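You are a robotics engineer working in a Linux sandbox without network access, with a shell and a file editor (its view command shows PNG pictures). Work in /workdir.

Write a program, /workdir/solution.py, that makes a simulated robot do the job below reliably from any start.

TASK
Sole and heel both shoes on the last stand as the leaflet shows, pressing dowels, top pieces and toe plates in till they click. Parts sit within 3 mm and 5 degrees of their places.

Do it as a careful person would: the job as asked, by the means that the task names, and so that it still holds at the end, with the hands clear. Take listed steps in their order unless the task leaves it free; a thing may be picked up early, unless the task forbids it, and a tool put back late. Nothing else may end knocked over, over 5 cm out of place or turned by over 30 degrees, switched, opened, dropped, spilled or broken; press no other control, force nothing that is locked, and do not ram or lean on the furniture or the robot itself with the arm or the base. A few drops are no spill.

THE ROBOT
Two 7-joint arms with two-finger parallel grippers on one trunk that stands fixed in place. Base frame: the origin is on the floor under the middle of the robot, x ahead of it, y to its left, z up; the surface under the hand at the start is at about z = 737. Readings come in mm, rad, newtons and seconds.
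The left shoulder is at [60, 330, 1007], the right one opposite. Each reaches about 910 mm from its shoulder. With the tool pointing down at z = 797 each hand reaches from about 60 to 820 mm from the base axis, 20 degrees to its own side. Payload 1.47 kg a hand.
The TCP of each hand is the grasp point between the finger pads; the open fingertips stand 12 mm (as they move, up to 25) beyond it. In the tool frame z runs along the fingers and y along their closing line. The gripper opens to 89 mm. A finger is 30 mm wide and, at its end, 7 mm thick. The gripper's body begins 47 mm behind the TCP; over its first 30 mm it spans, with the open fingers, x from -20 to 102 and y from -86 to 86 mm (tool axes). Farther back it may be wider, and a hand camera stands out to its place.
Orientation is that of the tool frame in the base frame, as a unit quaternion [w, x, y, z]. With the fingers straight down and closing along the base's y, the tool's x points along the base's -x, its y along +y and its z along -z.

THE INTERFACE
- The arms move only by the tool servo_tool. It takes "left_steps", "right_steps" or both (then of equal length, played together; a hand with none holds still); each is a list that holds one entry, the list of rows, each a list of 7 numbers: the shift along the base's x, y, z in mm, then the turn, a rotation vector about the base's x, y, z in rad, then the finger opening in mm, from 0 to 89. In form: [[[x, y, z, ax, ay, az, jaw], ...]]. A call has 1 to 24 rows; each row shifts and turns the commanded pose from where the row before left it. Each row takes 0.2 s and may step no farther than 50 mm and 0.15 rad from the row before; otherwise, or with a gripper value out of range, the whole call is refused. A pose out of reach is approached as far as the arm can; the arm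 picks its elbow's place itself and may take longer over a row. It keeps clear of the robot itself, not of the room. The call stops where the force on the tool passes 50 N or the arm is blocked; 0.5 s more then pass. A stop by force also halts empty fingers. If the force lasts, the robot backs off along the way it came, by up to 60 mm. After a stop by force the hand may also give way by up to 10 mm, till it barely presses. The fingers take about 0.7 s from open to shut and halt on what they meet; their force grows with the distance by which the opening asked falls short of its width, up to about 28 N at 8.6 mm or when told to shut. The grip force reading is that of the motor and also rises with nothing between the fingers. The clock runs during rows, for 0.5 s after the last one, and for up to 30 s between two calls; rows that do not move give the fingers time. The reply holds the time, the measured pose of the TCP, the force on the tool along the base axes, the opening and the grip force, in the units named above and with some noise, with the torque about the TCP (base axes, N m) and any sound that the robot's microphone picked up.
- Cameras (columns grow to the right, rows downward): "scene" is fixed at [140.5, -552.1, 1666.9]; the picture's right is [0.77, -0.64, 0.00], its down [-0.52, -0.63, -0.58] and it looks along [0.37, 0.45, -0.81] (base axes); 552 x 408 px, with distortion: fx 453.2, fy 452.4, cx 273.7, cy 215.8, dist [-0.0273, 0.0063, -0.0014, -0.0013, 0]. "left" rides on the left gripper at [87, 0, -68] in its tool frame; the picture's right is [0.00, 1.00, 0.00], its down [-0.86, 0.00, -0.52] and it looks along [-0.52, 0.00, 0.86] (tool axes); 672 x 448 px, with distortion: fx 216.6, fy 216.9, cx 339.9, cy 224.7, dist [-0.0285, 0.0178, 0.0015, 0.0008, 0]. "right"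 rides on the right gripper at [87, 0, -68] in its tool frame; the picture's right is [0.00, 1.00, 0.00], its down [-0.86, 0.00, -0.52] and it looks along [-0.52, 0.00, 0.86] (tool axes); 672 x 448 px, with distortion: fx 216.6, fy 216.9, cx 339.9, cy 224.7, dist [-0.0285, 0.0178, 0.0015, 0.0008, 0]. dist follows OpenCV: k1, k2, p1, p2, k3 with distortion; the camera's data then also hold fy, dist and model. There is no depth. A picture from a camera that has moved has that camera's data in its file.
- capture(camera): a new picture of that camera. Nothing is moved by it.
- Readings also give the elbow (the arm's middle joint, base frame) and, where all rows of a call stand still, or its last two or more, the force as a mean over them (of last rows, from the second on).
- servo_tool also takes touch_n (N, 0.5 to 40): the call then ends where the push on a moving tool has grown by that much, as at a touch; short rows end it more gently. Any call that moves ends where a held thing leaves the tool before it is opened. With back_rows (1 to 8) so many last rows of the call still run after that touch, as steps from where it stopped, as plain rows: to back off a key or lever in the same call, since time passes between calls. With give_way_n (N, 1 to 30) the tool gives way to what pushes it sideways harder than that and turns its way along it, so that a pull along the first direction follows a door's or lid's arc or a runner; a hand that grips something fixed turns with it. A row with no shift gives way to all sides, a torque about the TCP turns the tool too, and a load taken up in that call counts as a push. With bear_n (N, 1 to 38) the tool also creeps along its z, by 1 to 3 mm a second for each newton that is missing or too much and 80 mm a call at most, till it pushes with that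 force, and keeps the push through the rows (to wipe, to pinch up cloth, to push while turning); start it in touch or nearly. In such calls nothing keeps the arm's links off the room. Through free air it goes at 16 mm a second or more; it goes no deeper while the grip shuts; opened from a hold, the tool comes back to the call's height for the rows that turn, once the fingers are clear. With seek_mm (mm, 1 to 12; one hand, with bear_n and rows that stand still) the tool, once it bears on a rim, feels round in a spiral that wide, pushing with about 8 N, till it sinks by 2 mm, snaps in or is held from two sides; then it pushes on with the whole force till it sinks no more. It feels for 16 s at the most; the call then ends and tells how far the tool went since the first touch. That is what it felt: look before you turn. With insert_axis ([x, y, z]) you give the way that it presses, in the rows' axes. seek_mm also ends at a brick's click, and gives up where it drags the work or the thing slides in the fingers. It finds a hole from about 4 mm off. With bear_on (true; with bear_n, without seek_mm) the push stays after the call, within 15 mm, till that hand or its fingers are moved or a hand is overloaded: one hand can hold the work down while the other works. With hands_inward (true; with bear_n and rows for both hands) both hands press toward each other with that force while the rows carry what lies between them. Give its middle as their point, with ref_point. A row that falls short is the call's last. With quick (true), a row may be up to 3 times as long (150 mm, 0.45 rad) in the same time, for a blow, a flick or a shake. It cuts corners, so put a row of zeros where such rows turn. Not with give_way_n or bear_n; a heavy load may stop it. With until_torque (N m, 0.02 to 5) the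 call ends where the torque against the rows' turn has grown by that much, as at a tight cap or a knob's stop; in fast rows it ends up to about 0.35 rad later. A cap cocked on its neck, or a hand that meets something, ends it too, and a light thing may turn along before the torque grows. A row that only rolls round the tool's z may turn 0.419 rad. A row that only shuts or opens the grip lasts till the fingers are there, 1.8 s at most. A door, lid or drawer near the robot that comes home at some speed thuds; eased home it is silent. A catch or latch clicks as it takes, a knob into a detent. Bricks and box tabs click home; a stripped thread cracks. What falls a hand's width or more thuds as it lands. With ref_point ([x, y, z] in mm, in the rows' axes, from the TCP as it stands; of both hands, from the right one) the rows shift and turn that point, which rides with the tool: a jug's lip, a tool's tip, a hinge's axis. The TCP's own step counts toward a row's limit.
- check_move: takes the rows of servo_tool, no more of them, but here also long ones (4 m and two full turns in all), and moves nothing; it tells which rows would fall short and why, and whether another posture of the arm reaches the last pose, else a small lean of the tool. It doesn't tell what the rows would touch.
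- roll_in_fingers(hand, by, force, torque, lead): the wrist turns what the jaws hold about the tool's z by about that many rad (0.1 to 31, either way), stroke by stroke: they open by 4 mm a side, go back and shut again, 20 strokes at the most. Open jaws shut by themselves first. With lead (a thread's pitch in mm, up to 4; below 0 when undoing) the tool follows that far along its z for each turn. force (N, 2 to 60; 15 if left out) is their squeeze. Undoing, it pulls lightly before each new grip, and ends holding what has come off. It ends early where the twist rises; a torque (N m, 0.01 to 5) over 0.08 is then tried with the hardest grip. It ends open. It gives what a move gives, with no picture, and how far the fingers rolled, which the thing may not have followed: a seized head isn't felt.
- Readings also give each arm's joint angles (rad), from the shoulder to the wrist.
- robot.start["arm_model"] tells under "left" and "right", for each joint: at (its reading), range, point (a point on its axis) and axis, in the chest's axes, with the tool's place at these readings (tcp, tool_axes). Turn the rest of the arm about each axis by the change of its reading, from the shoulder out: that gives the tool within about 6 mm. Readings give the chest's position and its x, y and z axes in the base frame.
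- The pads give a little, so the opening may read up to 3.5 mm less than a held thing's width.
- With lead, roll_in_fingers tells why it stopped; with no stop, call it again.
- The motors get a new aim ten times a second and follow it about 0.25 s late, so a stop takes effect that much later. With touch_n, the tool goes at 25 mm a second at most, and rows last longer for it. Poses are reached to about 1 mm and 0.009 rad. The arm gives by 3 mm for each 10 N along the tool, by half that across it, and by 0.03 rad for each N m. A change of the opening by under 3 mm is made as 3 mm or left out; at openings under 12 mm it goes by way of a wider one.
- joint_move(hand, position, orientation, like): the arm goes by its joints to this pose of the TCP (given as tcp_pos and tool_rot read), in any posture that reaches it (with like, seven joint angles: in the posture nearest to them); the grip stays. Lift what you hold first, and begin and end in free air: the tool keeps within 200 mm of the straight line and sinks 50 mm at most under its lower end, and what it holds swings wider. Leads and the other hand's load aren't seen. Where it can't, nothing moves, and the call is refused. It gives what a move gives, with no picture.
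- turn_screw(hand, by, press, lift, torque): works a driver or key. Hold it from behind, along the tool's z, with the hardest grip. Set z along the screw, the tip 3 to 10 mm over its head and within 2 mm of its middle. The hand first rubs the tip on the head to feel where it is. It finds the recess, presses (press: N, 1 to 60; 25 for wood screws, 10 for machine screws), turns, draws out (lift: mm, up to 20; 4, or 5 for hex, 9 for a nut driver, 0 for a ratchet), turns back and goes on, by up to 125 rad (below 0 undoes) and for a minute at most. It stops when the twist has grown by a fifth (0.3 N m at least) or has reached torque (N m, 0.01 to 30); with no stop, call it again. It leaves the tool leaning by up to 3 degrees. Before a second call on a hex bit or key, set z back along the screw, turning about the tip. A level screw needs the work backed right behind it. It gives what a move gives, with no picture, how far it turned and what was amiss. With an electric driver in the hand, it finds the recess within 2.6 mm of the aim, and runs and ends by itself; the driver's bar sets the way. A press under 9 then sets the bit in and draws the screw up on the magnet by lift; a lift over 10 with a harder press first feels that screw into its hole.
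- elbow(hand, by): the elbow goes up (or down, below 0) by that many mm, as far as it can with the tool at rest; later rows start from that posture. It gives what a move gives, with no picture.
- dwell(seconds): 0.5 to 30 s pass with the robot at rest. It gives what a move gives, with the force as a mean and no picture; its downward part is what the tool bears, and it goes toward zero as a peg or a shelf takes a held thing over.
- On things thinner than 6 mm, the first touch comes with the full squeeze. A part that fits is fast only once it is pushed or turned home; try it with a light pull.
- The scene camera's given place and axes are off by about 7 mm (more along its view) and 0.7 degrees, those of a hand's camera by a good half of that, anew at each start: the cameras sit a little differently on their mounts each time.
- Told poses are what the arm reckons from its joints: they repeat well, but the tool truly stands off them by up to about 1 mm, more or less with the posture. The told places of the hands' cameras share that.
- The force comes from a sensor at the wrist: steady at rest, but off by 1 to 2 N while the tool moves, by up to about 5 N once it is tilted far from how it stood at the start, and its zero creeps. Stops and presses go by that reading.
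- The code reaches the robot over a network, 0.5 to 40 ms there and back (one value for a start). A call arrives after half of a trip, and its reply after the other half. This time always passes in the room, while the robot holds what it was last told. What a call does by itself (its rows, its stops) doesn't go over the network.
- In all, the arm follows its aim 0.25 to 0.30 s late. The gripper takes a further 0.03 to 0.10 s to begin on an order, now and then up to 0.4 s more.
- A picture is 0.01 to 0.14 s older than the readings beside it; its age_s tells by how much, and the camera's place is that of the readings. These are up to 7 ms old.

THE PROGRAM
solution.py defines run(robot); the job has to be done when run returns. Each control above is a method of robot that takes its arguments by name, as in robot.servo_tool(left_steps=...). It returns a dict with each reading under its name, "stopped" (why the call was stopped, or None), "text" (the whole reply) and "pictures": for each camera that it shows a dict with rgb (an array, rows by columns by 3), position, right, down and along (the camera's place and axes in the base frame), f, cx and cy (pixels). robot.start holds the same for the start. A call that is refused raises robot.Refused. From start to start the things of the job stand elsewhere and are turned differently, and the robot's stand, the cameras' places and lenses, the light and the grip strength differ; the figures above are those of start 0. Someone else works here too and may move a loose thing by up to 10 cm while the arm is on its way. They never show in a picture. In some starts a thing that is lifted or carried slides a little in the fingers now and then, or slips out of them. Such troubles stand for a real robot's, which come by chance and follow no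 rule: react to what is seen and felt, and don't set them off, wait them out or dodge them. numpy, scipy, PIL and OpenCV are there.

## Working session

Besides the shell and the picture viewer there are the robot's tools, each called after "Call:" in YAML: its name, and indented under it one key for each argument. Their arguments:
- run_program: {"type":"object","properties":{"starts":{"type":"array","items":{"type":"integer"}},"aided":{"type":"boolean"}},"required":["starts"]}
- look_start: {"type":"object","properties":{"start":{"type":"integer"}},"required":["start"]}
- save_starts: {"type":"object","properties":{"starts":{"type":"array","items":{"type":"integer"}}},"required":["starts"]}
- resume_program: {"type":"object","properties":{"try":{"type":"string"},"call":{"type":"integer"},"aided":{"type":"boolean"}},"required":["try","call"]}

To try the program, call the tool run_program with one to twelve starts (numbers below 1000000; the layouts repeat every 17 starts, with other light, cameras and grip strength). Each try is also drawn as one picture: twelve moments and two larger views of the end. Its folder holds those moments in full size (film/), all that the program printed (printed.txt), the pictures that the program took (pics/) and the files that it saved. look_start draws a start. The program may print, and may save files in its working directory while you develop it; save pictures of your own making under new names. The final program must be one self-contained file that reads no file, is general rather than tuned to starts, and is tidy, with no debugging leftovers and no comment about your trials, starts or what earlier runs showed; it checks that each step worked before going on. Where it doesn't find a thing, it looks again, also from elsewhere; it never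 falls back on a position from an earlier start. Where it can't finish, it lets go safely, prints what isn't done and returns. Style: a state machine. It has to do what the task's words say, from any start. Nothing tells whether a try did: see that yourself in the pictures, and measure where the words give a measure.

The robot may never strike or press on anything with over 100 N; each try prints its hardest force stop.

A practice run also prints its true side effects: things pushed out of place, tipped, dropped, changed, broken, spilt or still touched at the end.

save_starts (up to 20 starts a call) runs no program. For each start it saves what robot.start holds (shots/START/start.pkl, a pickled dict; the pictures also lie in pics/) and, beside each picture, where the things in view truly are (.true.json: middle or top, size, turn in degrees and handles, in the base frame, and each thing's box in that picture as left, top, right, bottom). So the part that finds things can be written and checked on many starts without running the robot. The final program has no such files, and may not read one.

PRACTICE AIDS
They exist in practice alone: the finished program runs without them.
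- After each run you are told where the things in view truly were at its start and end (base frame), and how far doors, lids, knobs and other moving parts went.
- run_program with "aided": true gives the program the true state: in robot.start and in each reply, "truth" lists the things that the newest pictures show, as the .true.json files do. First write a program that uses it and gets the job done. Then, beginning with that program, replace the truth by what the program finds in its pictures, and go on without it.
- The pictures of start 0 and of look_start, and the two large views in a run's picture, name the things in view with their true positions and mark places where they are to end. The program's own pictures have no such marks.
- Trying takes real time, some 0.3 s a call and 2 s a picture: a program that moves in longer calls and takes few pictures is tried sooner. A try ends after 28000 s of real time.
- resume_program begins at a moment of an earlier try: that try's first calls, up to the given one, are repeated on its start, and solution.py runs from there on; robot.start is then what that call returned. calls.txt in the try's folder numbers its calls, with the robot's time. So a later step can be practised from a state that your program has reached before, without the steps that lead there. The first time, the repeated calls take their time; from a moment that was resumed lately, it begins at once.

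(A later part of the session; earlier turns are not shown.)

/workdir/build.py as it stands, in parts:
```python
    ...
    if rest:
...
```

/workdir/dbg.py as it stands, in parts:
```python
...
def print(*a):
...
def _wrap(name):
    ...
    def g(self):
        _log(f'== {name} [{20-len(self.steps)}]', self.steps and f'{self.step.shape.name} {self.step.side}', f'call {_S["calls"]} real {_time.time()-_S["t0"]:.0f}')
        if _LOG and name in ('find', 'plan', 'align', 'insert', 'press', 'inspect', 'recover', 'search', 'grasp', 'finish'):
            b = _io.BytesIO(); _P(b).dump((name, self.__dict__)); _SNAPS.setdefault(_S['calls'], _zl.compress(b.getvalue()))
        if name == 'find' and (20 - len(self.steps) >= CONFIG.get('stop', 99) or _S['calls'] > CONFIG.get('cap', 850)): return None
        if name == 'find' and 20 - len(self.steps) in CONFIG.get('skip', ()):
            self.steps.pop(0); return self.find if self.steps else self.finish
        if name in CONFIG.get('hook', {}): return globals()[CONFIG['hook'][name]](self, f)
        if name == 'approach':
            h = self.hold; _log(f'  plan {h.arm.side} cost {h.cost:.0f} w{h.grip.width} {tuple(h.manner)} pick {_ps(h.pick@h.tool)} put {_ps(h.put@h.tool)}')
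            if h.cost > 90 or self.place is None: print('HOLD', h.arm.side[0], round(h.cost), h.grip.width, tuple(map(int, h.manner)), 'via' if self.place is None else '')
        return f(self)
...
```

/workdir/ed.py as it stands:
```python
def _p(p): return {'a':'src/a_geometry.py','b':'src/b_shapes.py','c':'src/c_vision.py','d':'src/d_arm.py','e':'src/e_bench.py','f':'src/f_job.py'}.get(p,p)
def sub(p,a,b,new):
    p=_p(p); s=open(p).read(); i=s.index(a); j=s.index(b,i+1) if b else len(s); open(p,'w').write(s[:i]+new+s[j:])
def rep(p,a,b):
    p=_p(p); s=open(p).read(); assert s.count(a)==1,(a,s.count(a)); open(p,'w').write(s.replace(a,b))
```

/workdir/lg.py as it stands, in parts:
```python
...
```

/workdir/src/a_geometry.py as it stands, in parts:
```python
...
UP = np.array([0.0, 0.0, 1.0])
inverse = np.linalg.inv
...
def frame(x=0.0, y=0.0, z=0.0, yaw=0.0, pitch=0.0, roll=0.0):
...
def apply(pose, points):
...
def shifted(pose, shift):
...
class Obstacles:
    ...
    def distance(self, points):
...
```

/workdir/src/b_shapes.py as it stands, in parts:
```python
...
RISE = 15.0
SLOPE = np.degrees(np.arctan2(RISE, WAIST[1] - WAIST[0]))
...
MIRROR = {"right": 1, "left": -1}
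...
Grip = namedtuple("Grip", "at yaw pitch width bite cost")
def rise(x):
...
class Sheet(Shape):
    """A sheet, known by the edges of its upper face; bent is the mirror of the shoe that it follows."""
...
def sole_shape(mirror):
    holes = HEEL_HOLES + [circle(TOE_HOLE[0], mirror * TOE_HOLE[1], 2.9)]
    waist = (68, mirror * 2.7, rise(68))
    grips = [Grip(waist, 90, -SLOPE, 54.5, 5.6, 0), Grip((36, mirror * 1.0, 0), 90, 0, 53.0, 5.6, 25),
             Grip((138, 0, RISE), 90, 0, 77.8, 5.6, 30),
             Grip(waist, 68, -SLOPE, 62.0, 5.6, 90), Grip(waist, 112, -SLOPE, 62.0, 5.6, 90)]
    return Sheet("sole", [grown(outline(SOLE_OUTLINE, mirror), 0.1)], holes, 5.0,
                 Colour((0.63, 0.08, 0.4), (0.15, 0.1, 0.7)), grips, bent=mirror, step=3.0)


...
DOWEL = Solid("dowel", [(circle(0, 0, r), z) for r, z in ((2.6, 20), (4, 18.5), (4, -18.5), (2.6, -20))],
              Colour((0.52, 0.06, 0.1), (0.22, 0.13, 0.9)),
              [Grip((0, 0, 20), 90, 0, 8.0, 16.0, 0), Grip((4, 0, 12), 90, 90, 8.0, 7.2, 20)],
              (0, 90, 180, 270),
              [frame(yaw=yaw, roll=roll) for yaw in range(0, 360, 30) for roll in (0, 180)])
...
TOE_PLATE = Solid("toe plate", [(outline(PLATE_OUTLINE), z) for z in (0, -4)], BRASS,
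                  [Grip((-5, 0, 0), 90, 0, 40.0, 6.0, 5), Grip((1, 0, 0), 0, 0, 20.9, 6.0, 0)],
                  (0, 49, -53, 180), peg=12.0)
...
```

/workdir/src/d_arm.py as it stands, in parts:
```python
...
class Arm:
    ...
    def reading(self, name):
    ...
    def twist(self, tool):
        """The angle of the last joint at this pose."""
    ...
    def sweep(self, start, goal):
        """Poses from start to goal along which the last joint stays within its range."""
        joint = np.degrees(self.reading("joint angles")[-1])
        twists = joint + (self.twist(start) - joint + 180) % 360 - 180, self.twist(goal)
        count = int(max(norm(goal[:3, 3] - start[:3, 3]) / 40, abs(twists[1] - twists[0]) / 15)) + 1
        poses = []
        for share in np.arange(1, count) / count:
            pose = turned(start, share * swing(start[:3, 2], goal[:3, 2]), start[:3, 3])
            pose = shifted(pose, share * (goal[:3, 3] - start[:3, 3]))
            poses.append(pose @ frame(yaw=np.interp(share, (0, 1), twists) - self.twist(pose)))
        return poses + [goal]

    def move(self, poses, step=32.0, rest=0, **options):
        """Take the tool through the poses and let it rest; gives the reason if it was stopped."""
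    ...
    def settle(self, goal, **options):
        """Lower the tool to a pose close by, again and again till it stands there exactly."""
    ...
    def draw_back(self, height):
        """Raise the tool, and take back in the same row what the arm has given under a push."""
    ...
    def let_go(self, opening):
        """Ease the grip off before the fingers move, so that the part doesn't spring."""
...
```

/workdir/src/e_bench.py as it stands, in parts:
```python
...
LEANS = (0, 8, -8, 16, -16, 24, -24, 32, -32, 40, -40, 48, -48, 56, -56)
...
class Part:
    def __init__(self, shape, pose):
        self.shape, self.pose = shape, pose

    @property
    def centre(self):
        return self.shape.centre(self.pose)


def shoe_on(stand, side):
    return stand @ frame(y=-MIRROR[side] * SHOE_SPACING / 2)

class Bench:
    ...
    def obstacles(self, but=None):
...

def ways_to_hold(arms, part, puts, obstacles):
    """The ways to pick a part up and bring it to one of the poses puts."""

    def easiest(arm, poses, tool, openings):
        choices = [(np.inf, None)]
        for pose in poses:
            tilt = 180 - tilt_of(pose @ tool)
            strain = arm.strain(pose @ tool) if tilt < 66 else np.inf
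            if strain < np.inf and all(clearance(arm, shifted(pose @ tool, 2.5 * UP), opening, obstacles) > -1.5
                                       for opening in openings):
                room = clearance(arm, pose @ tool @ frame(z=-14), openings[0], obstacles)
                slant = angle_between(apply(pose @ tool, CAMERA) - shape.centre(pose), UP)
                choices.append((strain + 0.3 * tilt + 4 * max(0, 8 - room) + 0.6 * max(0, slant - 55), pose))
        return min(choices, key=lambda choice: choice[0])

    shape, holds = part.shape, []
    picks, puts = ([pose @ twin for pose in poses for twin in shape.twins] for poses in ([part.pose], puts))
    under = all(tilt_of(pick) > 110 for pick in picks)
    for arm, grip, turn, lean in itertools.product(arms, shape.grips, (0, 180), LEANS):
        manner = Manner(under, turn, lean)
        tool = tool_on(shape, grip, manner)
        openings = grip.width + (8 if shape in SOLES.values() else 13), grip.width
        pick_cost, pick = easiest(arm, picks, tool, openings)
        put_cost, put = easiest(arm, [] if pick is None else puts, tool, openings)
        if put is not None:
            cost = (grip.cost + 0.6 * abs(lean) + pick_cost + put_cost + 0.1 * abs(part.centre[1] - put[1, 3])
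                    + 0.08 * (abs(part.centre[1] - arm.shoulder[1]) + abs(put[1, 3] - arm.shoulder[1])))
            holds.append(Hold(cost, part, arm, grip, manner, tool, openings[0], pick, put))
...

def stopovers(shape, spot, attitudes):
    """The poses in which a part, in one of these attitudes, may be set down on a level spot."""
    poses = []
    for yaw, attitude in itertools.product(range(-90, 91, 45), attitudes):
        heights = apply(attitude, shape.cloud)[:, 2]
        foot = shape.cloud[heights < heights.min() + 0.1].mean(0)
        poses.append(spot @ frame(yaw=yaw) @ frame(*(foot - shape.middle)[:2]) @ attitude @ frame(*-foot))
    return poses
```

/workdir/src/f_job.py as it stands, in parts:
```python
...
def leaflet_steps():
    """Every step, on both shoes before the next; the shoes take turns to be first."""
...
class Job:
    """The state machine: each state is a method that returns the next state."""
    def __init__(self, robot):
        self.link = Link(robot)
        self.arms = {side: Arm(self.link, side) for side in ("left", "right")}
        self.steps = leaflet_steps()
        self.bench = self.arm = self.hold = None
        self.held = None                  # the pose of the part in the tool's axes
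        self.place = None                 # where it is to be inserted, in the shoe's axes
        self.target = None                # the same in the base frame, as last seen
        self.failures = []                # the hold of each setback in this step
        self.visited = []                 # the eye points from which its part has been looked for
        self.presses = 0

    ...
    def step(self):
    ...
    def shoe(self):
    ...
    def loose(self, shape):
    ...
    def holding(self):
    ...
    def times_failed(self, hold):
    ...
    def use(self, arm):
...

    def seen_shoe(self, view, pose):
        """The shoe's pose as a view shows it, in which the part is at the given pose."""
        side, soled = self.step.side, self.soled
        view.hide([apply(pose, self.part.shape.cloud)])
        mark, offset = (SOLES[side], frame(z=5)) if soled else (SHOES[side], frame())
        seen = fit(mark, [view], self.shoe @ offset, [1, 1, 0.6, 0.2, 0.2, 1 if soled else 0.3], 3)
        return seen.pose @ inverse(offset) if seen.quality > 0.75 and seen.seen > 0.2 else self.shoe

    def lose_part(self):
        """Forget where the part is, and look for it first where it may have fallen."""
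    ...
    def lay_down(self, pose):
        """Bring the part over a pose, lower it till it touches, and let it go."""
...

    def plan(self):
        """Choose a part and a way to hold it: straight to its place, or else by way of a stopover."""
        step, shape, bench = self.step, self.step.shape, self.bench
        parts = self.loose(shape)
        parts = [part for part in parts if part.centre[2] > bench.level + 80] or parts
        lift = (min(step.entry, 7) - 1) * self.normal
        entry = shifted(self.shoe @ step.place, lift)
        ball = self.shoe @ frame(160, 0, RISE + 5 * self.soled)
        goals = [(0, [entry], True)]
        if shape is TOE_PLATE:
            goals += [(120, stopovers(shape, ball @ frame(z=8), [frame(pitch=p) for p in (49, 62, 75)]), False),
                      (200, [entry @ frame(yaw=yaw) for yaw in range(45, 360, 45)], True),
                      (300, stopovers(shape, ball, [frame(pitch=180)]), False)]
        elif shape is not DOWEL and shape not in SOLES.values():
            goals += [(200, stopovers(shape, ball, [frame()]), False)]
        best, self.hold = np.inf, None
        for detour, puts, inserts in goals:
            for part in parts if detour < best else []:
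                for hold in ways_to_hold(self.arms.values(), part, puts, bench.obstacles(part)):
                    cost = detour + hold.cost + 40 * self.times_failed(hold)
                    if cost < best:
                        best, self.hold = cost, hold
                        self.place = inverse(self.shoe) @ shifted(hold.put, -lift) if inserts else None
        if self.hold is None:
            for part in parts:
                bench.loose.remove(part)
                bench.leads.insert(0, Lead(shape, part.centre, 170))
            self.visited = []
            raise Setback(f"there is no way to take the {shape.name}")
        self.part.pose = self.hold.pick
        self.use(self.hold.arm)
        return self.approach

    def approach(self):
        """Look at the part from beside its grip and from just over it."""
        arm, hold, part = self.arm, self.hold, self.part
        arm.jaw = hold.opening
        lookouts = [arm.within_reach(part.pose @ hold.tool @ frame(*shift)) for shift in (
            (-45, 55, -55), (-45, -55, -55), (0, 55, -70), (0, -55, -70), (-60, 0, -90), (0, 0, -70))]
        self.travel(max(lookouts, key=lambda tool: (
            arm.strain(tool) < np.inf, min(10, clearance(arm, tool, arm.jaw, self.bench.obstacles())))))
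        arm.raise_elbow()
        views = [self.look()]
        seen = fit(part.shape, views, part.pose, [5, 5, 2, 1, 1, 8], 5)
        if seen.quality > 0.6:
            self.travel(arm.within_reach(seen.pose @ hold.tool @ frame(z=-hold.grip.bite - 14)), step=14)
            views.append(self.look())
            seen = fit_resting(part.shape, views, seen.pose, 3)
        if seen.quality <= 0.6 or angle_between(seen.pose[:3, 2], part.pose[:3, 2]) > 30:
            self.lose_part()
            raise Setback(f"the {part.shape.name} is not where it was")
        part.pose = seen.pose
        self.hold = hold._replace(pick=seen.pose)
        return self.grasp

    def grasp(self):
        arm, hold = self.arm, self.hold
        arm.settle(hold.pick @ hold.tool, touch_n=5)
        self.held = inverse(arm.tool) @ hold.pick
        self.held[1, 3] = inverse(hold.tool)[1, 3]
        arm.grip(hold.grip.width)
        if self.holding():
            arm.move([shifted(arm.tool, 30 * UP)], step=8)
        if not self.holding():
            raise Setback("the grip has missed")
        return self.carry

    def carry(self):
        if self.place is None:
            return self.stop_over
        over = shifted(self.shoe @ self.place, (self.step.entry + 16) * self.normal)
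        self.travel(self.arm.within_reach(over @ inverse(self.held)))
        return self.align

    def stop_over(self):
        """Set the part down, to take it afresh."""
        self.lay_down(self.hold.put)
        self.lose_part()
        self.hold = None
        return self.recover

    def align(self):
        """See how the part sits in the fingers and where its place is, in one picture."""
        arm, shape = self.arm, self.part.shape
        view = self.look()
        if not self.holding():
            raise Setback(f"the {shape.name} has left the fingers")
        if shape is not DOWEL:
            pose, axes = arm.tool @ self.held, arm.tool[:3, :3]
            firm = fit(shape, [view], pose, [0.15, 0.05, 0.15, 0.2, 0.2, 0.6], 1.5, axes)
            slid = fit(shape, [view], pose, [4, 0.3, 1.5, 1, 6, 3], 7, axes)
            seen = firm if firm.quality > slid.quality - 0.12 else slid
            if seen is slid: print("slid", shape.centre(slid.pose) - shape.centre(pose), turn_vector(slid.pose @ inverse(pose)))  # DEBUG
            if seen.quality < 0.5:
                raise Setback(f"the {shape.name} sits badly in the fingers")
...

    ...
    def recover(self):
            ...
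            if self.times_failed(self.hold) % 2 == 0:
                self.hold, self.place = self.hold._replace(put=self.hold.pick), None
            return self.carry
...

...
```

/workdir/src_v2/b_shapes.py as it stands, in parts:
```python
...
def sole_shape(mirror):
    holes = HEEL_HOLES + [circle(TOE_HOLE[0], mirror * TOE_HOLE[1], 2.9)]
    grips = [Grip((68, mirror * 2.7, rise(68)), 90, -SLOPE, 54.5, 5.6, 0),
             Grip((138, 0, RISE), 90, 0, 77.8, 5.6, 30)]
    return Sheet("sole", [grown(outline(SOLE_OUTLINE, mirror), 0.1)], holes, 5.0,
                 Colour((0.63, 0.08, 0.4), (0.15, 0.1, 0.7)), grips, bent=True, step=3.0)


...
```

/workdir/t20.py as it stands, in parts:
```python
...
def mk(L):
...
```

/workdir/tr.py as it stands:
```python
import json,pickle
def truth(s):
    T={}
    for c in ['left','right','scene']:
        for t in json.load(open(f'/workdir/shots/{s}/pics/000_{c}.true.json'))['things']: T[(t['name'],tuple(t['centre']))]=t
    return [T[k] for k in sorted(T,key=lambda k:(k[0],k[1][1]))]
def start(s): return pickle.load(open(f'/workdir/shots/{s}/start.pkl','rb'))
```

```bash
cd /workdir && ./lg.py 021/8 '== calibrate' 'zzz' 250 q | grep -v "^==" | head -16; ./lg.py 020/0 '== calibrate' 'zzz' 150 q | grep -v "^==" | grep "^#"| head -4; python3 - <<'E'
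from off import *
for s in (0,4,8,12):
    class R: start=start(s)
    for a in Job(R).arms.values(): print(s,a.side,round(a.twist(a.tool)),np.degrees(a.reading('joint angles')).round())
E
```

```text
#3 t6 r 24 [18.11 -104.87 -78.75] j89 -> [364.4 -290.9 1052.8] F [0.1 0.0 -0.2] o 88.8 g 0.0 q567 [-9. 81. -32.]
#4 t8 r 10 [6.79 -39.33 -29.53] j89 -> [371.1 -330.9 1023.1] F [0.1 0.1 -0.1] o 88.8 g 0.1 q567 [-7. 76. 6.]
#5 t12 l 24 [62.96 -66.47 -36.1] j89 -> [454.5 148.5 1031.0] F [0.0 -0.1 -0.2] o 88.8 g 0.1 q567 [-89. 150. -175.] {'left hand out of reach approached as far as the arm can': 'row 12 (row 12: joint 7 at its end (1 is at the shoulder); short by 4.0 mm
#6 t14 l 24 [62.61 -65.65 -35.61] j89 -> [455.4 147.8 1030.7] F [-0.1 -0.3 -0.2] o 88.8 g 0.0 q567 [-89. 150. -175.] {'left hand out of reach approached as far as the arm can': 'row 1 (row 1: joint 7 at its end (1 is at the shoulder); short by 4.0 mm
#7 t14 l 24 [61.94 -65.12 -35.38] j89 -> [455.4 147.8 1030.8] F [0.0 -0.2 -0.3] o 88.8 g 0.0 q567 [-89. 150. -175.] {'left hand out of reach approached as far as the arm can': 'row 1 (row 1: joint 7 at its end (1 is at the shoulder); short by 4.0 mm 
#8 t15 l 1 [0. 0. 0.] j89 T6 -> [455.4 147.8 1030.8] F [-0.1 -0.3 -0.3] o 88.8 g 0.1 q567 [-89. 150. -175.]
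#9 t19 l joint_move {'hand': 'left' 'position': [369.9 330.0 1024.020451437877] 'orientation': [6.123233995736766e-17 1.0 0.0 0.0] 'like': [0.0 -0.5 0.0 2.1 0.0 1.4 0.0]} -> [370.1 329.8 1023.3] F [-0.4 -0.3 -0.2] o 88.8 g 0.1 q567 [-8. 76. 8.]
>>> Setback: the arm does not get there
#10 t24 l 23 [167.88 -268.83 -39.78] j89 -> [537.8 60.7 982.6] F [0.0 -0.3 -0.4] o 88.8 g 0.1 q567 [3. 69. -103.]
fit shoes v[3] q0.88 s0.95 [509.76 63.84 867.36] yaw 5.3 tilt 0.2 d [-0.11 -7.32 8.68] [0.22 0.11 0.16]
fit shoes v[3] q0.88 s0.95 [509.77 63.85 867.36] yaw 5.3 tilt 0.3 d [0.01 -0. -0.] [0.01 0. -0.]
#12 t29 l 24 [49.11 35.31 -9.48] j89 -> [569.7 85.1 976.6] F [-0.3 0.0 0.2] o 88.8 g 0.2 q567 [-82. 100. -175.] {'left hand out of reach approached as far as the arm can': 'row 17 (row 17: joint 7 at its end (1 is at the shoulder); short by 2.0 mm an
#13 t30 l 23 [45.85 31.51 -9.02] j89 -> [569.5 84.9 976.1] F [-0.3 0.0 -0.1] o 88.8 g 0.1 q567 [-85. 103. -175.] {'left hand out of reach approached as far as the arm can': 'row 1 (row 1: joint 7 at its end (1 is at the shoulder); short by 2.0 mm and
#14 t32 l 23 [46.05 31.71 -8.52] j89 -> [571.0 86.1 976.8] F [-0.4 0.0 0.0] o 88.8 g 0.0 q567 [-86. 104. -176.] {'left hand out of reach approached as far as the arm can': 'row 1 (row 1: joint 7 at its end (1 is at the shoulder); short by 3.0 mm and 
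#15 t33 l 2 [0. 0. 47.22] j89 T6 -> [570.9 86.6 989.0] F [0.0 0.0 -0.1] o 88.8 g 0.0 q567 [-92. 112. -175.] {'left hand out of reach approached as far as the arm can': 'row 1 (row 1: joint 7 at its end (1 is at the shoulder); short by 11.0 mm and 0.0
#16 t38 l joint_move {'hand': 'left' 'position': [369.9 330.0 1024.020451437877] 'orientation': [6.123233995736766e-17 1.0 0.0 0.0] 'like': [0.0 -0.5 0.0 2.1 0.0 1.4 0.0]} -> [369.6 330.1 1023.7] F [-0.1 -0.2 -0.2] o 88.8 g 0.0 q567 [-8. 76. 8.]
#3 t6 r 24 [-26.84 -80.36 -32.83] j89 -> [380.6 -299.2 1037.8] F [0.0 -0.2 0.1] o 88.8 g 0.1 q567 [-10. 78. -34.]
#4 t8 r 10 [-10.06 -30.14 -12.31] j89 -> [370.7 -328.6 1025.4] F [0.1 -0.1 0.2] o 88.8 g 0.1 q567 [-7. 76. 8.]
#5 t11 l 9 [35.11 -66.85 -121.04] j89 -> [416.7 21.6 985.9] F [0.2 -0.4 -0.4] o 88.8 g 0.1 q567 [-0. 66. -100.]
#7 t15 l 19 [86.32 46. -15.87] j89 -> [502.6 68.7 970.0] F [0.5 -0.9 -0.2] o 88.8 g 0.1 q567 [9. 29. -19.]
>>> 0 left 143 [  49.  -15.  -10.  109.   -3.   85. -141.]
>>> 0 right -162 [  65.  -29.  -36.  121.  -17.   84. -146.]
>>> 4 left 130 [  41.  -14.    8.  103.    2.   91. -132.]
>>> 4 right 175 [  80.  -44.  -60.  114.  -37.   91. -153.]
>>> 8 left 157 [  73.  -23.  -42.  120.  -15.   78. -144.]
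>>> 8 right -153 [  67.  -34.  -27.  116.  -15.   95. -136.]
>>> 12 left 141 [  28.    7.   12.   93.   -1.   79. -140.]
>>> 12 right 171 [-60. -30.  40. 124.  19.  80. 153.]Traceback (most recent call last):
  File "/workdir/./lg.py", line 19, in <module>
    print(l[:w])
    ~~~~~^^^^^^^
BrokenPipeError: [Errno 32] Broken pipe
```

```bash
cd /workdir && python3 - <<'E'
from ed import *
rep('d','joint = np.degrees(self.reading("joint angles")[-1])','joint = MIRROR[self.side] * np.degrees(self.reading("joint angles")[-1])')
E
python3 build.py "dict(skip=tuple(range(1,8)),stop=9)"
```

```text
1795 lines
```

Call:
run_program:
  starts: [8]

```text
start 8: the program ran to its end; ended at 223 s after 125 calls; force stops 0; side effects: none; picture: runs/022_start8/film.png
truly, at the start (base frame, mm): steel shank middle [563.0, -386.0, 759.0], turned -2.0 degrees; cork filler middle [633.0, -326.0, 759.0], turned -2.0 degrees; leather sole middle [637.0, -139.0, 767.0], turned -2.0 degrees; dark heel lift middle [533.0, -235.0, 760.0], turned -2.0 degrees; pale heel lift middle [732.0, -242.0, 760.0], turned -2.0 degrees; dark heel lift middle [632.0, -239.0, 760.0], turned -2.0 degrees; steel shank middle [473.0, 486.0, 759.0], turned 15.0 degrees; cork filler middle [555.0, 443.0, 759.0], turned 15.0 degrees; leather sole middle [792.0, 203.0, 745.0], turned 77.0 degrees; dark heel lift middle [478.0, 332.0, 760.0], turned 15.0 degrees; pale heel lift middle [671.0, 384.0, 760.0], turned 15.0 degrees; dark heel lift middle [574.0, 358.0, 760.0], turned 15.0 degrees; heel dowel middle [656.0, -388.0, 768.0], turned -2.0 degrees; heel dowel middle [701.0, -389.0, 768.0], turned -2.0 degrees; rubber top piece middle [529.0, -323.0, 762.0], turned -2.0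 degrees; toe plate middle [769.0, -348.0, 756.0], turned -140.0 degrees
truly, at the end (base frame, mm): steel shank middle [597.0, 17.0, 869.0], turned 6.0 degrees; cork filler middle [633.0, -326.0, 759.0], turned -2.0 degrees; leather sole middle [637.0, -139.0, 767.0], turned -2.0 degrees; dark heel lift middle [533.0, -235.0, 760.0], turned -2.0 degrees; pale heel lift middle [732.0, -242.0, 760.0], turned -2.0 degrees; dark heel lift middle [632.0, -239.0, 760.0], turned -2.0 degrees; steel shank middle [471.0, 488.0, 759.0], turned 15.0 degrees; cork filler middle [552.0, 444.0, 759.0], turned 15.0 degrees; leather sole middle [602.0, 138.0, 874.0], turned 6.0 degrees; dark heel lift middle [474.0, 334.0, 760.0], turned 15.0 degrees; pale heel lift middle [667.0, 384.0, 760.0], turned 15.0 degrees; dark heel lift middle [571.0, 359.0, 760.0], turned 15.0 degrees; heel dowel middle [656.0, -388.0, 768.0], turned -2.0 degrees; heel dowel middle [701.0, -389.0, 768.0], turned -2.0 degrees; rubber top piece middle [529.0, -323.0, 762.0], turned -2.0 degrees; toe plate middle [769.0, -348.0, 756.0], turned -140.0 degrees
```

```bash
cd /workdir && ./sm.py 022 -a 600; ./lg.py 022/8 '== plan \[8\]' '== next' 190 | head -50
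```

```text
# 022_start8 L8 calls 125 pics 34 real 177 steps 9
  0 shank R #0: | slid [-0.8 -0.1 -0.9] [0.2 1.5 -0.6] | sh 3.4 | seen 0.96 [-1.1 -0.4 -1.2] [-0.0 -0.0 0.3] | before -0.2
  1 shank L #58:
  2 cork filler L #58:
  3 cork filler R #58:
  4 dowel R #58:
  5 dowel R #58:
  6 dowel L #58:
  7 dowel L #58:
  8 sole L #58: | HOLD l 191 62.0 (0, 0, 40) | Setback: the grip has missed | SEARCH | HOLD l 196 62.0 (0, 180, -48) | Setback: the grip has missed | SEARCH | HOLD l 206 62.0 (0, 180, -56) | Setback: the grip has missed | SEARCH | sh -0.1 | seen 0.96 [-0.3 -0.3 -0.2] [0.0 0.1 -0.0] | before 0.3
  9 sole R #125:
== plan [8] sole left call 58 real 89
#59 t118 r 23 [-223.8 -346.3 120.43] j0 -> [369.3 -328.9 1030.0] F [0.0 0.3 0.0] o 0.0 g 22.2
#60 t120 r elbow {'hand': 'right' 'by': 25.256208528941897} -> [369.5 -328.4 1029.6] F [0.3 -0.1 -0.1] o 0.0 g 22.6
== approach [8] sole left call 60 real 93
plan left cost 191 w62.0 (False 0 40) pick [787.2 169.86 765.59] yaw 97.9 tilt 146.3 put [566.54 132.56 898.2] yaw 24.6 tilt 150.4
>>> HOLD l 191 62.0 (0 0 40)
#61 t125 l 24 [397.82 -100.55 -187.63] j70 -> [767.8 230.1 842.3] F [-0.6 0.0 -0.7] o 69.6 g 0.0
#62 t126 l 3 [33.15 -8.38 -15.64] j70 -> [801.7 221.7 825.9] F [-0.8 0.5 -0.5] o 69.6 g 0.0
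fit sole v[19] q0.90 s0.83 [770.04 103.1 748.16] yaw 77.2 tilt 4.9 d [0.01 -1.06 0.07] [-0.21 -0.05 -0.3]
#64 t128 l 7 [-17.01 -42.12 -43.85] j70 -> [784.6 179.0 783.2] F [-0.5 0.1 -0.5] o 69.6 g 0.1
fit sole v[19 20] q0.89 s0.78 [770.23 103.07 747.96] yaw 77.1 tilt 4.9 d [0.22 -0.03 -0.2] [-0.06 -0.26 -0.01]
fit sole v[19 20] q0.27 s0.78 [770.63 105.13 740.29] yaw 76.9 tilt 0.0 d [0.79 1.92 0.97] [-0.04 0.02 -0.23]
== grasp [8] sole left call 65 real 98
#66 t130 l 6 [2.49 -10.33 -17.15] j70 T5 -> [787.5 168.3 765.4] F [-0.9 0.4 -0.5] o 69.6 g 0.1
#67 t131 l 3 [-0.22 0.36 0.11] j70 T5 -> [786.6 168.9 765.6] F [-0.7 -0.1 -0.5] o 69.6 g 0.0
#68 t132 l 3 [0.32 0. -0.01] j70 T5 -> [787.1 169.0 765.3] F [-0.6 0.4 -0.6] o 69.6 g 0.0
#69 t134 l 5 [0. 0. 0.] j50 -> [788.8 169.0 769.1] F [0.1 1.1 4.1] o 57.2 g 21.7
#70 t136 l 5 [1.67 0.1 33.51] j50 -> [788.6 169.0 799.4] F [-0.5 0.6 -0.5] o 47.6 g 0.1 STOP5 the held thing left the tool; the comman
>>> Setback: the grip has missed
== recover [8] sole left call 70 real 107
#71 t137 l 6 [0. 0. 0.] j70 -> [788.5 168.9 799.4] F [-0.6 0.5 -0.6] o 70.0 g 0.1
#72 t139 l 4 [0. 0. 21.6] j70 -> [788.5 169.1 821.2] F [-0.6 0.3 -0.6] o 70.0 g 0.0
== find [8] sole left call 72 real 109
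== search [8] sole left call 72 real 109
#73 t142 l 12 [-32.27 31.76 36.87] j89 -> [756.5 200.4 858.5] F [0.2 0.2 1.0] o 88.8 g 0.1
#75 t148 l 24 [12.69 29.35 28.4] j89 -> [768.6 229.9 885.8] F [-0.4 0.1 -0.5] o 88.8 g 0.2
#76 t149 l 3 [4.3 -0.61 -25.] j89 -> [772.8 229.1 861.6] F [-0.2 -0.2 -0.3] o 88.8 g 0.1
locate sole v[21 22] 0.6s [764.99 102.92 750.13] yaw 79.8 tilt 6.7
== find [8] sole left call 77 real 115
== plan [8] sole left call 77 real 115
== approach [8] sole left call 77 real 116
plan left cost 196 w62.0 (False 180 -48) pick [779.95 171.71 766.89] yaw -77.4 tilt 139.2 put [568.63 133.92 897.47] yaw -156.2 tilt 142.4
>>> HOLD l 196 62.0 (0 180 -48)
#78 t151 l 7 [23.45 2.52 -43.17] j70 -> [796.2 231.6 818.2] F [-0.7 0.3 -0.4] o 70.0 g 0.1
#79 t153 l elbow {'hand': 'left' 'by': 53.134745213283054} -> [796.2 231.8 818.6] F [-0.9 0.0 -0.1] o 70.0 g 0.0
fit sole v[23] q0.90 s0.98 [765.23 102.4 750.54] yaw 79.9 tilt 6.6 d [0.15 -0.5 0.52] [0.04 -0.12 0.06]
#81 t155 l 7 [-18.29 -47.99 -36.39] j70 -> [778.1 183.5 781.5] F [-0.9 0.5 -0.4] o 70.0 g 0.1
fit sole v[23 24] q0.92 s0.77 [764.95 102.51 750.41] yaw 79.9 tilt 6.8 d [-0.3 0.1 -0.13] [0.05 0.3 -0.01]
fit sole v[23 24] q0.51 s0.76 [764.57 100.79 746.32] yaw 80.5 tilt 0.1 d [-1.74 -1.5 5.03] [-0.13 0.04 0.76]
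== grasp [8] sole left call 82 real 120
#83 t157 l 6 [1.87 -12.35 -14.55] j70 T5 -> [779.9 170.9 767.3] F [-0.8 0.3 -0.2] o 70.0 g 0.0
#84 t158 l 5 [0. 0. 0.] j50 -> [781.3 170.8 770.7] F [-1.5 0.1 4.2] o 55.2 g 16.3
>>> Setback: the grip has missed
== recover [8] sole left call 84 real 123
#85 t161 l 6 [0. 0. 0.] j70 -> [781.0 170.8 770.5] F [-0.8 0.6 -0.7] o 70.4 g 0.1
#86 t162 l 4 [0. 0. 21.6] j70 -> [779.8 170.9 788.4] F [-0.5 0.4 -0.4] o 70.4 g 0.0
== find [8] sole left call 86 real 127
== search [8] sole left call 86 real 127
#87 t165 l 7 [-5.57 57.18 73.49] j89 -> [774.8 228.1 862.4] F [0.1 -0.1 -0.3] o 88.8 g 0.0
#89 t167 l 7 [-12.33 40.28 -21.53] j89 -> [761.7 268.5 840.0] F [-0.6 0.1 -0.1] o 88.8 g 0.0Exception ignored on flushing sys.stdout:
BrokenPipeError: [Errno 32] Broken pipe
```

```bash
cd /workdir && ./lg.py 022/8 '#89 ' '== next' 150 | grep -E "locate|plan l|j50|j4|fit sole" | head -14; python3 off.py 2 0.9 022/8:19- 21- 29- 30-
```

```text
locate sole v[25 26] 0.6s [776.6 103.37 750.53] yaw 88.1 tilt 7.1
plan left cost 206 w62.0 (False 180 -56) pick [781.15 175.51 767.35] yaw -67.8 tilt 132.2 put [570.68 134.92 896.9] yaw -157.3 tilt 134.5
fit sole v[27] q0.85 s0.80 [777. 104.42 750.17] yaw 88.2 tilt 6.8 d [0.24 1.05 -0.53] [-0.11 -0.51 0.1]
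fit sole v[27 28] q0.90 s0.68 [776.8 103.51 750.33] yaw 88.2 tilt 7.2 d [-0.16 -0.91 0.17] [0.03 0.57 -0.04]
fit sole v[27 28] q0.55 s0.67 [775.95 101.8 746.63] yaw 87.5 tilt 0.2 d [-0.05 -1.79 4.43] [-0.2 0.04 -0.49]
#97 t176 l 5 [0. 0. 0.] j50 -> [782.7 174.6 771.7] F [-1.6 0.1 4.5] o 55.2 g 16.3
locate sole v[29 30] 0.6s [786.25 104.67 745.82] yaw 95.2 tilt 2.0
plan left cost 84 w77.8 (False 0 0) pick [773.66 242.91 766.89] yaw 95.2 tilt 178.0 put [637.73 141.4 899.97] yaw 5.4 tilt 180.0
fit sole v[31] q0.97 s1.00 [786.24 104.75 745.72] yaw 95.1 tilt 2.1 d [0.1 0.09 -0.37] [-0.19 0.36 -0.06]
fit sole v[31 32] q0.97 s1.00 [786.46 104.62 745.67] yaw 95.1 tilt 2.2 d [0.22 -0.13 -0.14] [-0.05 0.02 0.]
fit sole v[31 32] q0.90 s1.00 [786.36 104.6 744.84] yaw 95.0 tilt 1.5 d [0.02 -0.03 0.31] [-1.52 -0.18 -0.07]
fit sole v[33] q0.92 s0.88 [499.53 127.17 911.01] yaw 5.7 tilt 0.4 d [-0.17 -0.08 -0.13] [-0.27 -0.09 0.1]
fit sole v[33] q0.94 s0.88 [499.43 127.06 910.7] yaw 5.7 tilt 0.5 d [-0.27 -0.14 -0.37] [-0.34 -0.13 0.12]
fit sole v[34] q0.96 s1.00 [499.95 128.01 868.21] yaw 5.4 tilt 0.2 d [-0.38 -0.36 -0.24] [0.03 0.17 -0.01]
```

View /workdir/v/a.png

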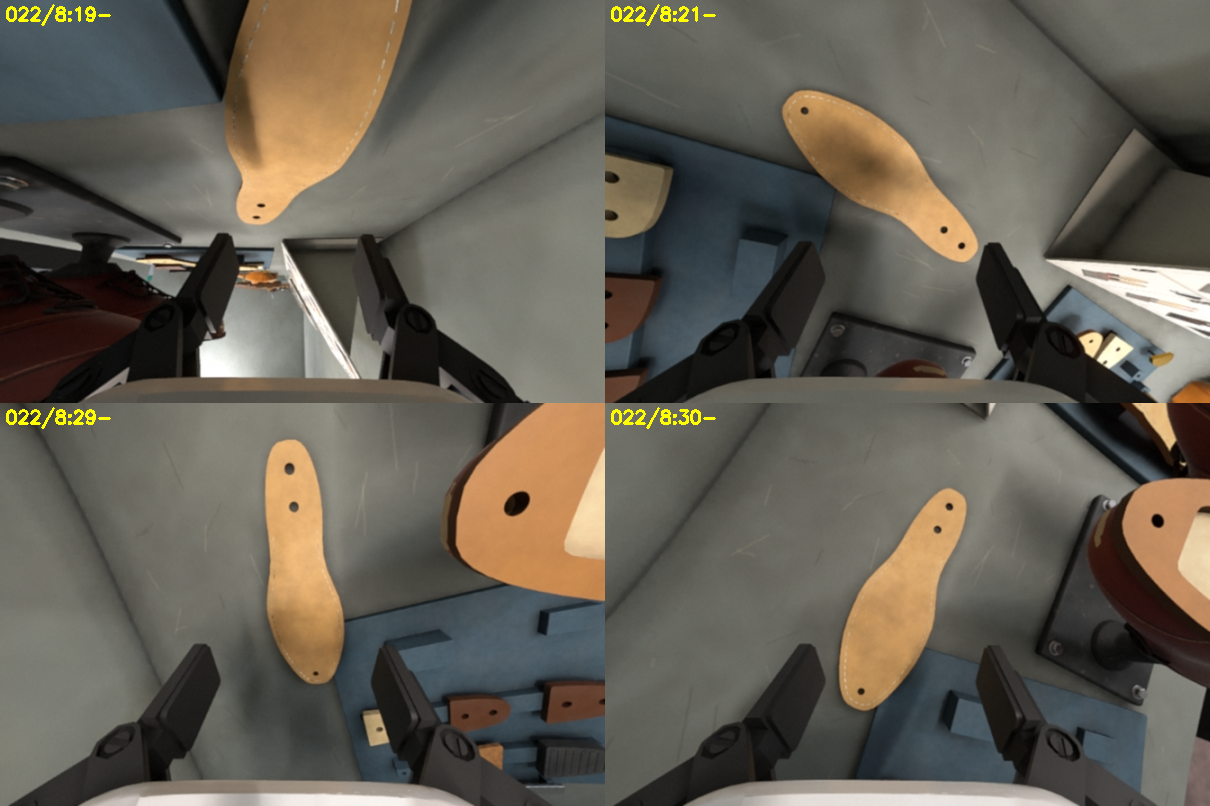

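```bash
cd /workdir && python3 - <<'E'
from ed import *
sub('b','''    waist = (68, mirror''','''    return Sheet("sole"''','''    grips = [Grip((68, mirror * 2.7, rise(68)), 90, -SLOPE, 54.5, 5.6, 0),
             Grip((36, mirror * 1.0, 0), 90, 0, 53.0, 5.6, 25), Grip((138, 0, RISE), 90, 0, 77.8, 5.6, 30)]
''')
rep('e','''def ways_to_hold(arms, part, puts, obstacles):
    """The ways to pick a part up and bring it to one of the poses puts."""
''','''def ways_to_hold(arms, part, puts, obstacles, skews=()):
    """The ways to take a part and bring it to one of the poses puts; a skewed grip can only slide it."""
''')
rep('e','''    for arm, grip, turn, lean in itertools.product(arms, shape.grips, (0, 180), LEANS):
''','''    grips = [grip._replace(yaw=grip.yaw + skew, width=1.08 * grip.width + 4, bite=0.75 * grip.bite, cost=60)
             for grip in shape.grips[:1] for skew in skews]
    for arm, grip, turn, lean in itertools.product(arms, shape.grips + grips, (0, 180), LEANS):
''')
open('src/e_bench.py','a').write('''def slides(arms, part, entry, obstacles):
    """The free places close by to which a part may be slid, and from which it is easy to take."""
    for yaw in range(0, 360, 45):
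        pose = shifted(part.pose, apply(frame(yaw=yaw), (40, 0, 5)))
        if obstacles.distance(apply(pose, part.shape.cloud)).min() > -3 and any(
                hold.cost < 130 for hold in ways_to_hold(arms, Part(part.shape, pose), [entry], obstacles)):
            yield pose


''')
sub('f','''    def plan(self):''','''        if self.hold is None:
            for part in parts:''','''    def plan(self):
        """Choose a part, where to bring it and how to hold it."""
        shape, bench = self.step.shape, self.bench
        parts = self.loose(shape)
        parts = [part for part in parts if part.centre[2] > bench.level + 80] or parts
        best, self.hold = np.inf, None
        for part in parts:
            for detour, errand, puts in self.errands(part):
                if detour > best:
                    break
                skews = (-22, 22) if errand == "slide" else ()
                for hold in ways_to_hold(self.arms.values(), part, puts, bench.obstacles(part), skews):
                    cost = detour + hold.cost + 40 * self.times_failed(hold)
                    if cost < best:
                        best, self.hold, self.errand = cost, hold, errand
''')
rep('f','''        self.part.pose = self.hold.pick
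        self.use(self.hold.arm)
''','''        self.part.pose = self.hold.pick
        self.place = self.step.place @ inverse(self.entry) @ self.hold.put
        self.use(self.hold.arm)
''')
rep('f','''    @property
    def soled(self):''','''    @property
    def entry(self):
        """The pose down to which the part is brought in the fingers."""
        return self.shoe @ self.step.place @ frame(z=min(self.step.entry, 7) - 1)

    @property
    def soled(self):''')
rep('f','''    def seen_shoe(self''','''    def errands(self, part):
        """Where a part may be brought next, the shortest detour first: its cost, its kind and the poses."""
        shape, entry = part.shape, self.entry
        ball = self.shoe @ frame(160, 0, RISE + 5 * self.soled)
        yield 0, "insert", [entry]
        if shape is TOE_PLATE:
            yield 120, "set down", stopovers(shape, ball @ frame(z=8), (49, 62, 75))
            yield 200, "insert", [entry @ frame(yaw=yaw) for yaw in range(45, 360, 45)]
            yield 300, "set down", stopovers(shape, ball, (180,))
        elif shape is not DOWEL:
            yield 150, "slide", slides(self.arms.values(), part, entry, self.bench.obstacles(part))
            if not shape.bent:
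                yield 150, "set down", stopovers(shape, ball, (0,))

    def seen_shoe(self''')
rep('e','''def stopovers(shape, spot, attitudes):
    """The poses in which a part, in one of these attitudes, may be set down on a level spot."""
    poses = []
    for yaw, attitude in itertools.product(range(-90, 91, 45), attitudes):
''','''def stopovers(shape, spot, pitches):
    """The poses in which a part, at one of these pitches, may be set down on a level spot."""
    poses = []
    for yaw, pitch in itertools.product(range(-90, 91, 45), pitches):
        attitude = frame(pitch=pitch)
''')
rep('f','''        self.held = None                  # the pose''','''        self.errand = None                # what is to be done with the part once it is gripped
        self.held = None                  # the pose''')
rep('f','''        arm.grip(hold.grip.width)
        if self.holding():''','''        if self.errand == "slide":
            return self.slide
        arm.grip(hold.grip.width)
        if self.holding():''')
rep('f','''    def carry(self):
        if self.place is None:
            return self.stop_over
''','''    def slide(self):
        """Draw the part along the bench, to take it afresh."""
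        arm, shape = self.arm, self.part.shape
        arm.grip(self.hold.grip.width - 8)
        way = shape.centre(self.hold.put) - shape.centre(self.hold.pick)
        arm.move([shifted(arm.aim, way * UP), shifted(arm.aim, way)], step=4, touch_n=10)
        self.let_go()
        return self.start_afresh

    def carry(self):
        if self.errand != "insert":
            return self.set_down
''')
sub('f','''    def stop_over(self):''','''    def align(self):''','''    def set_down(self):
        self.lay_down(self.hold.put)
        return self.start_afresh

    def start_afresh(self):
        self.lose_part()
        self.hold = None
        return self.recover

''')
rep('f','''self.hold, self.place = self.hold._replace(put=self.hold.pick), None''','''self.hold, self.errand = self.hold._replace(put=self.hold.pick), "set down"''')
rep('dbg.py','''if h.cost > 90 or self.place is None: print('HOLD', h.arm.side[0], round(h.cost), h.grip.width, tuple(map(int, h.manner)), 'via' if self.place is None else '')''','''if h.cost > 90 or self.errand != 'insert': print('HOLD', h.arm.side[0], round(h.cost), round(h.grip.width), tuple(map(int, h.manner)), 'via ' + self.errand if self.errand != 'insert' else '')''')
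E
tail -c 700 src/e_bench.py | head -5; cat > t22.py <<'E'
from t20 import *
for L in range(17):
    job=mk(L); o=[]; all_=leaflet_steps()
    for i,st in enumerate(all_[:18]):
        job.steps=all_[i:]; job.use=lambda a:None; t=time.time()
        import off; lg=off._log; off._log=lambda *a:None
        try: job.plan()
        except Setback: o.append(f'{i}:NONE'); continue
        finally: off._log=lg
        h=job.hold; o.append(f'{h.arm.side[0]}{h.cost:.0f}'+(f'/{job.errand}{(h.put-h.pick)[:2,3].round()}{tuple(map(int,h.manner))}' if job.errand!='insert' else ''))
        job.part.pose=job.shoe@st.place; job.bench.loose.remove(job.part); job.bench.fitted.append(job.part)
    print(L,*o)
E
python3 t22.py
```

```text
    heights = apply(attitude, shape.cloud)[:, 2]
        foot = shape.cloud[heights < heights.min() + 0.1].mean(0)
        poses.append(spot @ frame(yaw=yaw) @ frame(*(foot - shape.middle)[:2]) @ attitude @ frame(*-foot))
    return poses

>>> 0 r74 l70 l56 r62 r67 r68 l62 l63 l64 r66 r59 l46 l45 r57 r69 l49 l60 r74
>>> 1 r77 l72 l61 r69 r63 r65 l68 l69 l40 r108 r66 l45 l46 r64 l75 l90 l66 r97
>>> 2 r81 l78 l66 r67 r71 r73 l74 l76 l64 r52 r51 l59 l60 r49 r58 l62 l67 r75
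>>> 3 r72 l74 l68 r58 r62 r65 l76 l79 l54 r56 r54 l51 l59 r53 r55 l53 l63 r60
>>> 4 r73 l72 l59 r60 r65 r67 l60 l63 l64 r59 r48 l57 l56 r47 r54 l62 l66 r65
>>> 5 r71 l78 l65 r59 r64 r66 l69 l71 l84 r55 r49 l55 l55 r49 r54 l56 l68 r64
>>> 6 r73 l69 l62 r124 r67 r69 l69 l70 l37 r71 l64 l46 l49 r90 r68 r100 l59 r70
>>> 7 r77 l71 l58 r63 r67 r68 l64 l65 l87 r61 r55 l50 l50 r53 r68 l55 l63 r75
>>> 8 r77 l68 l61 r83 r71 r73 l69 l71 l153/slide[-28.  28.](0, 180, -40) r66 l63 l46 l50 r63 r63 r84 l58 r65
>>> 9 r68 l69 l52 r62 r66 r67 l60 l71 l48 r81 r59 l44 l54 r60 r60 l45 l59 r63
>>> 10 r72 l73 l66 r99 r64 r66 l73 l75 l42 r67 r65 l46 l55 r65 r65 l50 l61 r67
>>> 11 r76 l70 l58 r65 r68 r69 l59 l62 l100 r55 r52 l56 l55 r47 l78 l111 l58 r93
>>> 12 r79 l75 l72 r68 r73 r73 l69 l70 l73 r41 r54 l69 l69 r51 r66 l72 l74 r75
>>> 13 r69 l68 l57 r57 r63 r65 l63 l64 l80 r67 r54 l49 l49 r54 r56 l50 l58 r59
>>> 14 r72 l72 l58 r62 r70 r71 l62 l64 l46 r62 r60 l44 l44 r60 r61 l46 l61 r64
>>> 15 r73 l72 l61 r68 r66 r67 l67 l67 l43 r85 l66 l47 l44 r66 r66 l90 l61 r75
>>> 16 r74 l79 l67 r62 r67 r68 l68 l71 r86 r46 r46 l65 l64 r44 r59 l68 l70 r70
```

```bash
cd /workdir && python3 build.py "dict(skip=tuple(range(1,8)),stop=9)"
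```

```text
1831 lines
```

Call:
run_program:
  starts: [25]

```text
start 25: the program ran to its end; ended at 333 s after 187 calls; force stops 0; side effects: none; picture: runs/023_start25/film.png
truly, at the start (base frame, mm): steel shank middle [563.0, -386.0, 770.0], turned -2.0 degrees; cork filler middle [633.0, -326.0, 770.0], turned -2.0 degrees; leather sole middle [637.0, -139.0, 778.0], turned -2.0 degrees; dark heel lift middle [533.0, -235.0, 771.0], turned -2.0 degrees; pale heel lift middle [732.0, -242.0, 771.0], turned -2.0 degrees; dark heel lift middle [632.0, -239.0, 771.0], turned -2.0 degrees; steel shank middle [473.0, 486.0, 770.0], turned 15.0 degrees; cork filler middle [555.0, 443.0, 770.0], turned 15.0 degrees; leather sole middle [792.0, 203.0, 755.0], turned 77.0 degrees; dark heel lift middle [478.0, 332.0, 771.0], turned 15.0 degrees; pale heel lift middle [671.0, 384.0, 771.0], turned 15.0 degrees; dark heel lift middle [574.0, 358.0, 771.0], turned 15.0 degrees; heel dowel middle [656.0, -388.0, 779.0], turned -2.0 degrees; heel dowel middle [701.0, -389.0, 779.0], turned -2.0 degrees; rubber top piece middle [529.0, -323.0, 772.0], turned -2.0 degrees; toe plate middle [769.0, -348.0, 767.0], turned -140.0 degrees
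truly, at the end (base frame, mm): steel shank middle [597.0, 18.0, 879.0], turned 5.0 degrees; cork filler middle [633.0, -326.0, 770.0], turned -2.0 degrees; leather sole middle [637.0, -139.0, 778.0], turned -2.0 degrees; dark heel lift middle [533.0, -235.0, 771.0], turned -2.0 degrees; pale heel lift middle [732.0, -242.0, 771.0], turned -2.0 degrees; dark heel lift middle [632.0, -239.0, 771.0], turned -2.0 degrees; steel shank middle [467.0, 490.0, 770.0], turned 13.0 degrees; cork filler middle [546.0, 443.0, 770.0], turned 13.0 degrees; leather sole middle [739.0, 281.0, 762.0], turned 93.0 degrees; dark heel lift middle [466.0, 335.0, 771.0], turned 13.0 degrees; pale heel lift middle [660.0, 380.0, 771.0], turned 13.0 degrees; dark heel lift middle [563.0, 358.0, 771.0], turned 13.0 degrees; heel dowel middle [656.0, -388.0, 779.0], turned -2.0 degrees; heel dowel middle [701.0, -389.0, 779.0], turned -2.0 degrees; rubber top piece middle [529.0, -323.0, 772.0], turned -2.0 degrees; toe plate middle [769.0, -348.0, 767.0], turned -140.0 degrees
```

```bash
cd /workdir && ./sm.py 023 600; ./lg.py 023/25 '== grasp \[8\]' '== approach' 150 | grep -v "^==" | head -14;  python3 build.py "dict()"
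```

```text
# 023_start25 L8 calls 187 pics 52 real 320 steps 8
  8 sole L #62: | HOLD l 154 63 (0, 180, -48) via slide | SEARCH | HOLD l 164 63 (0, 180, -48) via slide | SEARCH | HOLD l 157 63 (0, 180, -48) via slide | SEARCH | HOLD l 127 63 (0, 180, -32) via slide | SEARCH | HOLD l 131 63 (0, 0, 32) via slide | SEARCH | HOLD l 100 63 (0, 180, -16) via slide | SEARCH | Setback: the held thing left the tool; the commanded pose is now the m | SEARCH | HOLD l 119 63 (0, 180, -24) via slide | SEARCH | Setback: there is no way to take the sole | SEARCH | Setback: there is no way to take the sole | GIVE_U | Not done: sole (left shoe), sole (right shoe), dark lift (
#69 t136 l 6 [1.58 -11.17 -14.03] j71 T5 -> [787.0 170.9 778.9] F [-0.3 0.2 0.1] o 70.9 g 0.0
#70 t137 l 3 [-0.07 0.02 -0.5] j71 T5 -> [787.0 170.8 778.3] F [-0.3 -0.1 0.0] o 70.9 g 0.1
#71 t139 l 5 [0. 0. 0.] j43 -> [788.5 170.2 784.1] F [-0.5 -0.1 0.7] o 42.8 g 0.0 STOP3 the held thing left the tool; the comman
#72 t142 l 12 [-27.32 26.74 5.21] j43 T10 -> [761.3 197.8 789.7] F [-0.3 -0.1 -0.1] o 42.8 g 0.0
#73 t144 l 8 [0. 0. 0.] j71 -> [761.3 197.8 789.6] F [-0.3 -0.1 0.0] o 71.3 g 0.0
#74 t146 l 4 [0. 0. 20.2] j71 -> [761.7 197.4 809.1] F [-0.2 0.1 -0.1] o 71.3 g 0.1
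#75 t148 l 7 [-21.47 50.65 60.11] j89 -> [740.2 247.7 870.0] F [0.0 -0.4 0.0] o 88.9 g 0.1
#77 t150 l 7 [-13.96 28.46 -14.55] j89 -> [725.6 275.6 854.5] F [-0.2 -0.2 0.0] o 88.9 g 0.1
locate sole v[21 22] 0.7s [796.08 104.49 759.7] yaw 85.5 tilt 4.8
1831 lines
```

```bash
cd /workdir && python3 - <<'E'
from ed import *
rep('e','''def ways_to_hold(arms, part, puts, obstacles, skews=()):
    """The ways to take a part and bring it to one of the poses puts; a skewed grip can only slide it."""
''','''def ways_to_hold(arms, part, puts, obstacles, sliding=False):
    """The ways to bring a part to one of the poses puts, in the fingers or sliding under their tips."""
''')
sub('e','''    grips = [grip._replace(yaw=grip.yaw + skew''','''        manner = Manner''','''    tips = [Grip(shape.grips[-1].at, yaw, 0, 0.0, 0.1, 0) for yaw in range(0, 180, 45)]
    for arm, grip, turn, lean in itertools.product(arms, tips if sliding else shape.grips, (0, 180), LEANS):
''')
rep('f','''        self.hold = hold._replace(pick=seen.pose)
        return self.grasp
''','''        self.hold = hold._replace(pick=seen.pose)
        return self.slide if self.errand == "slide" else self.grasp
''')
rep('f','''        if self.errand == "slide":
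            return self.slide
''','')
sub('f','''    def slide(self):''','''    def carry(self):''','''    def slide(self):
        """Draw the part along the bench under the fingertips."""
        arm, hold, part = self.arm, self.hold, self.part
        way = (part.shape.centre(hold.put) - part.centre) * [1, 1, 0]
        arm.grip(0)
        arm.settle(shifted(hold.pick @ hold.tool, 8 * UP))
        arm.move([shifted(arm.aim, -16 * UP)], step=2, touch_n=3)
        arm.load = 5
        arm.move([shifted(arm.tool, way)], step=3, bear_n=arm.load, insert_axis=[0, 0, -1])
        arm.draw_back(20)
        part.pose = shifted(part.pose, way)
        return self.start_afresh

''')
E
python3 t22.py | sed -n 9p; python3 build.py "dict(stop=9,cap=130,state='plan',hook=dict(plan='hk'))" 023_start25 62 <(echo) 2>/dev/null; cat > x6.py <<'E'
def hk(self,f):
    while self.step.shape.name!='sole': self.steps.pop(0)
    return f(self)
E
python3 build.py "dict(stop=9,cap=130,state='plan',hook=dict(plan='hk'))" 023_start25 62 x6.py
```

```text
>>> 8 r77 l68 l61 r83 r71 r73 l69 l71 l54/slide[-28.  28.](0, 0, -16) r66 l63 l46 l50 r63 r63 r84 l58 r65
1832 lines
1835 lines
```

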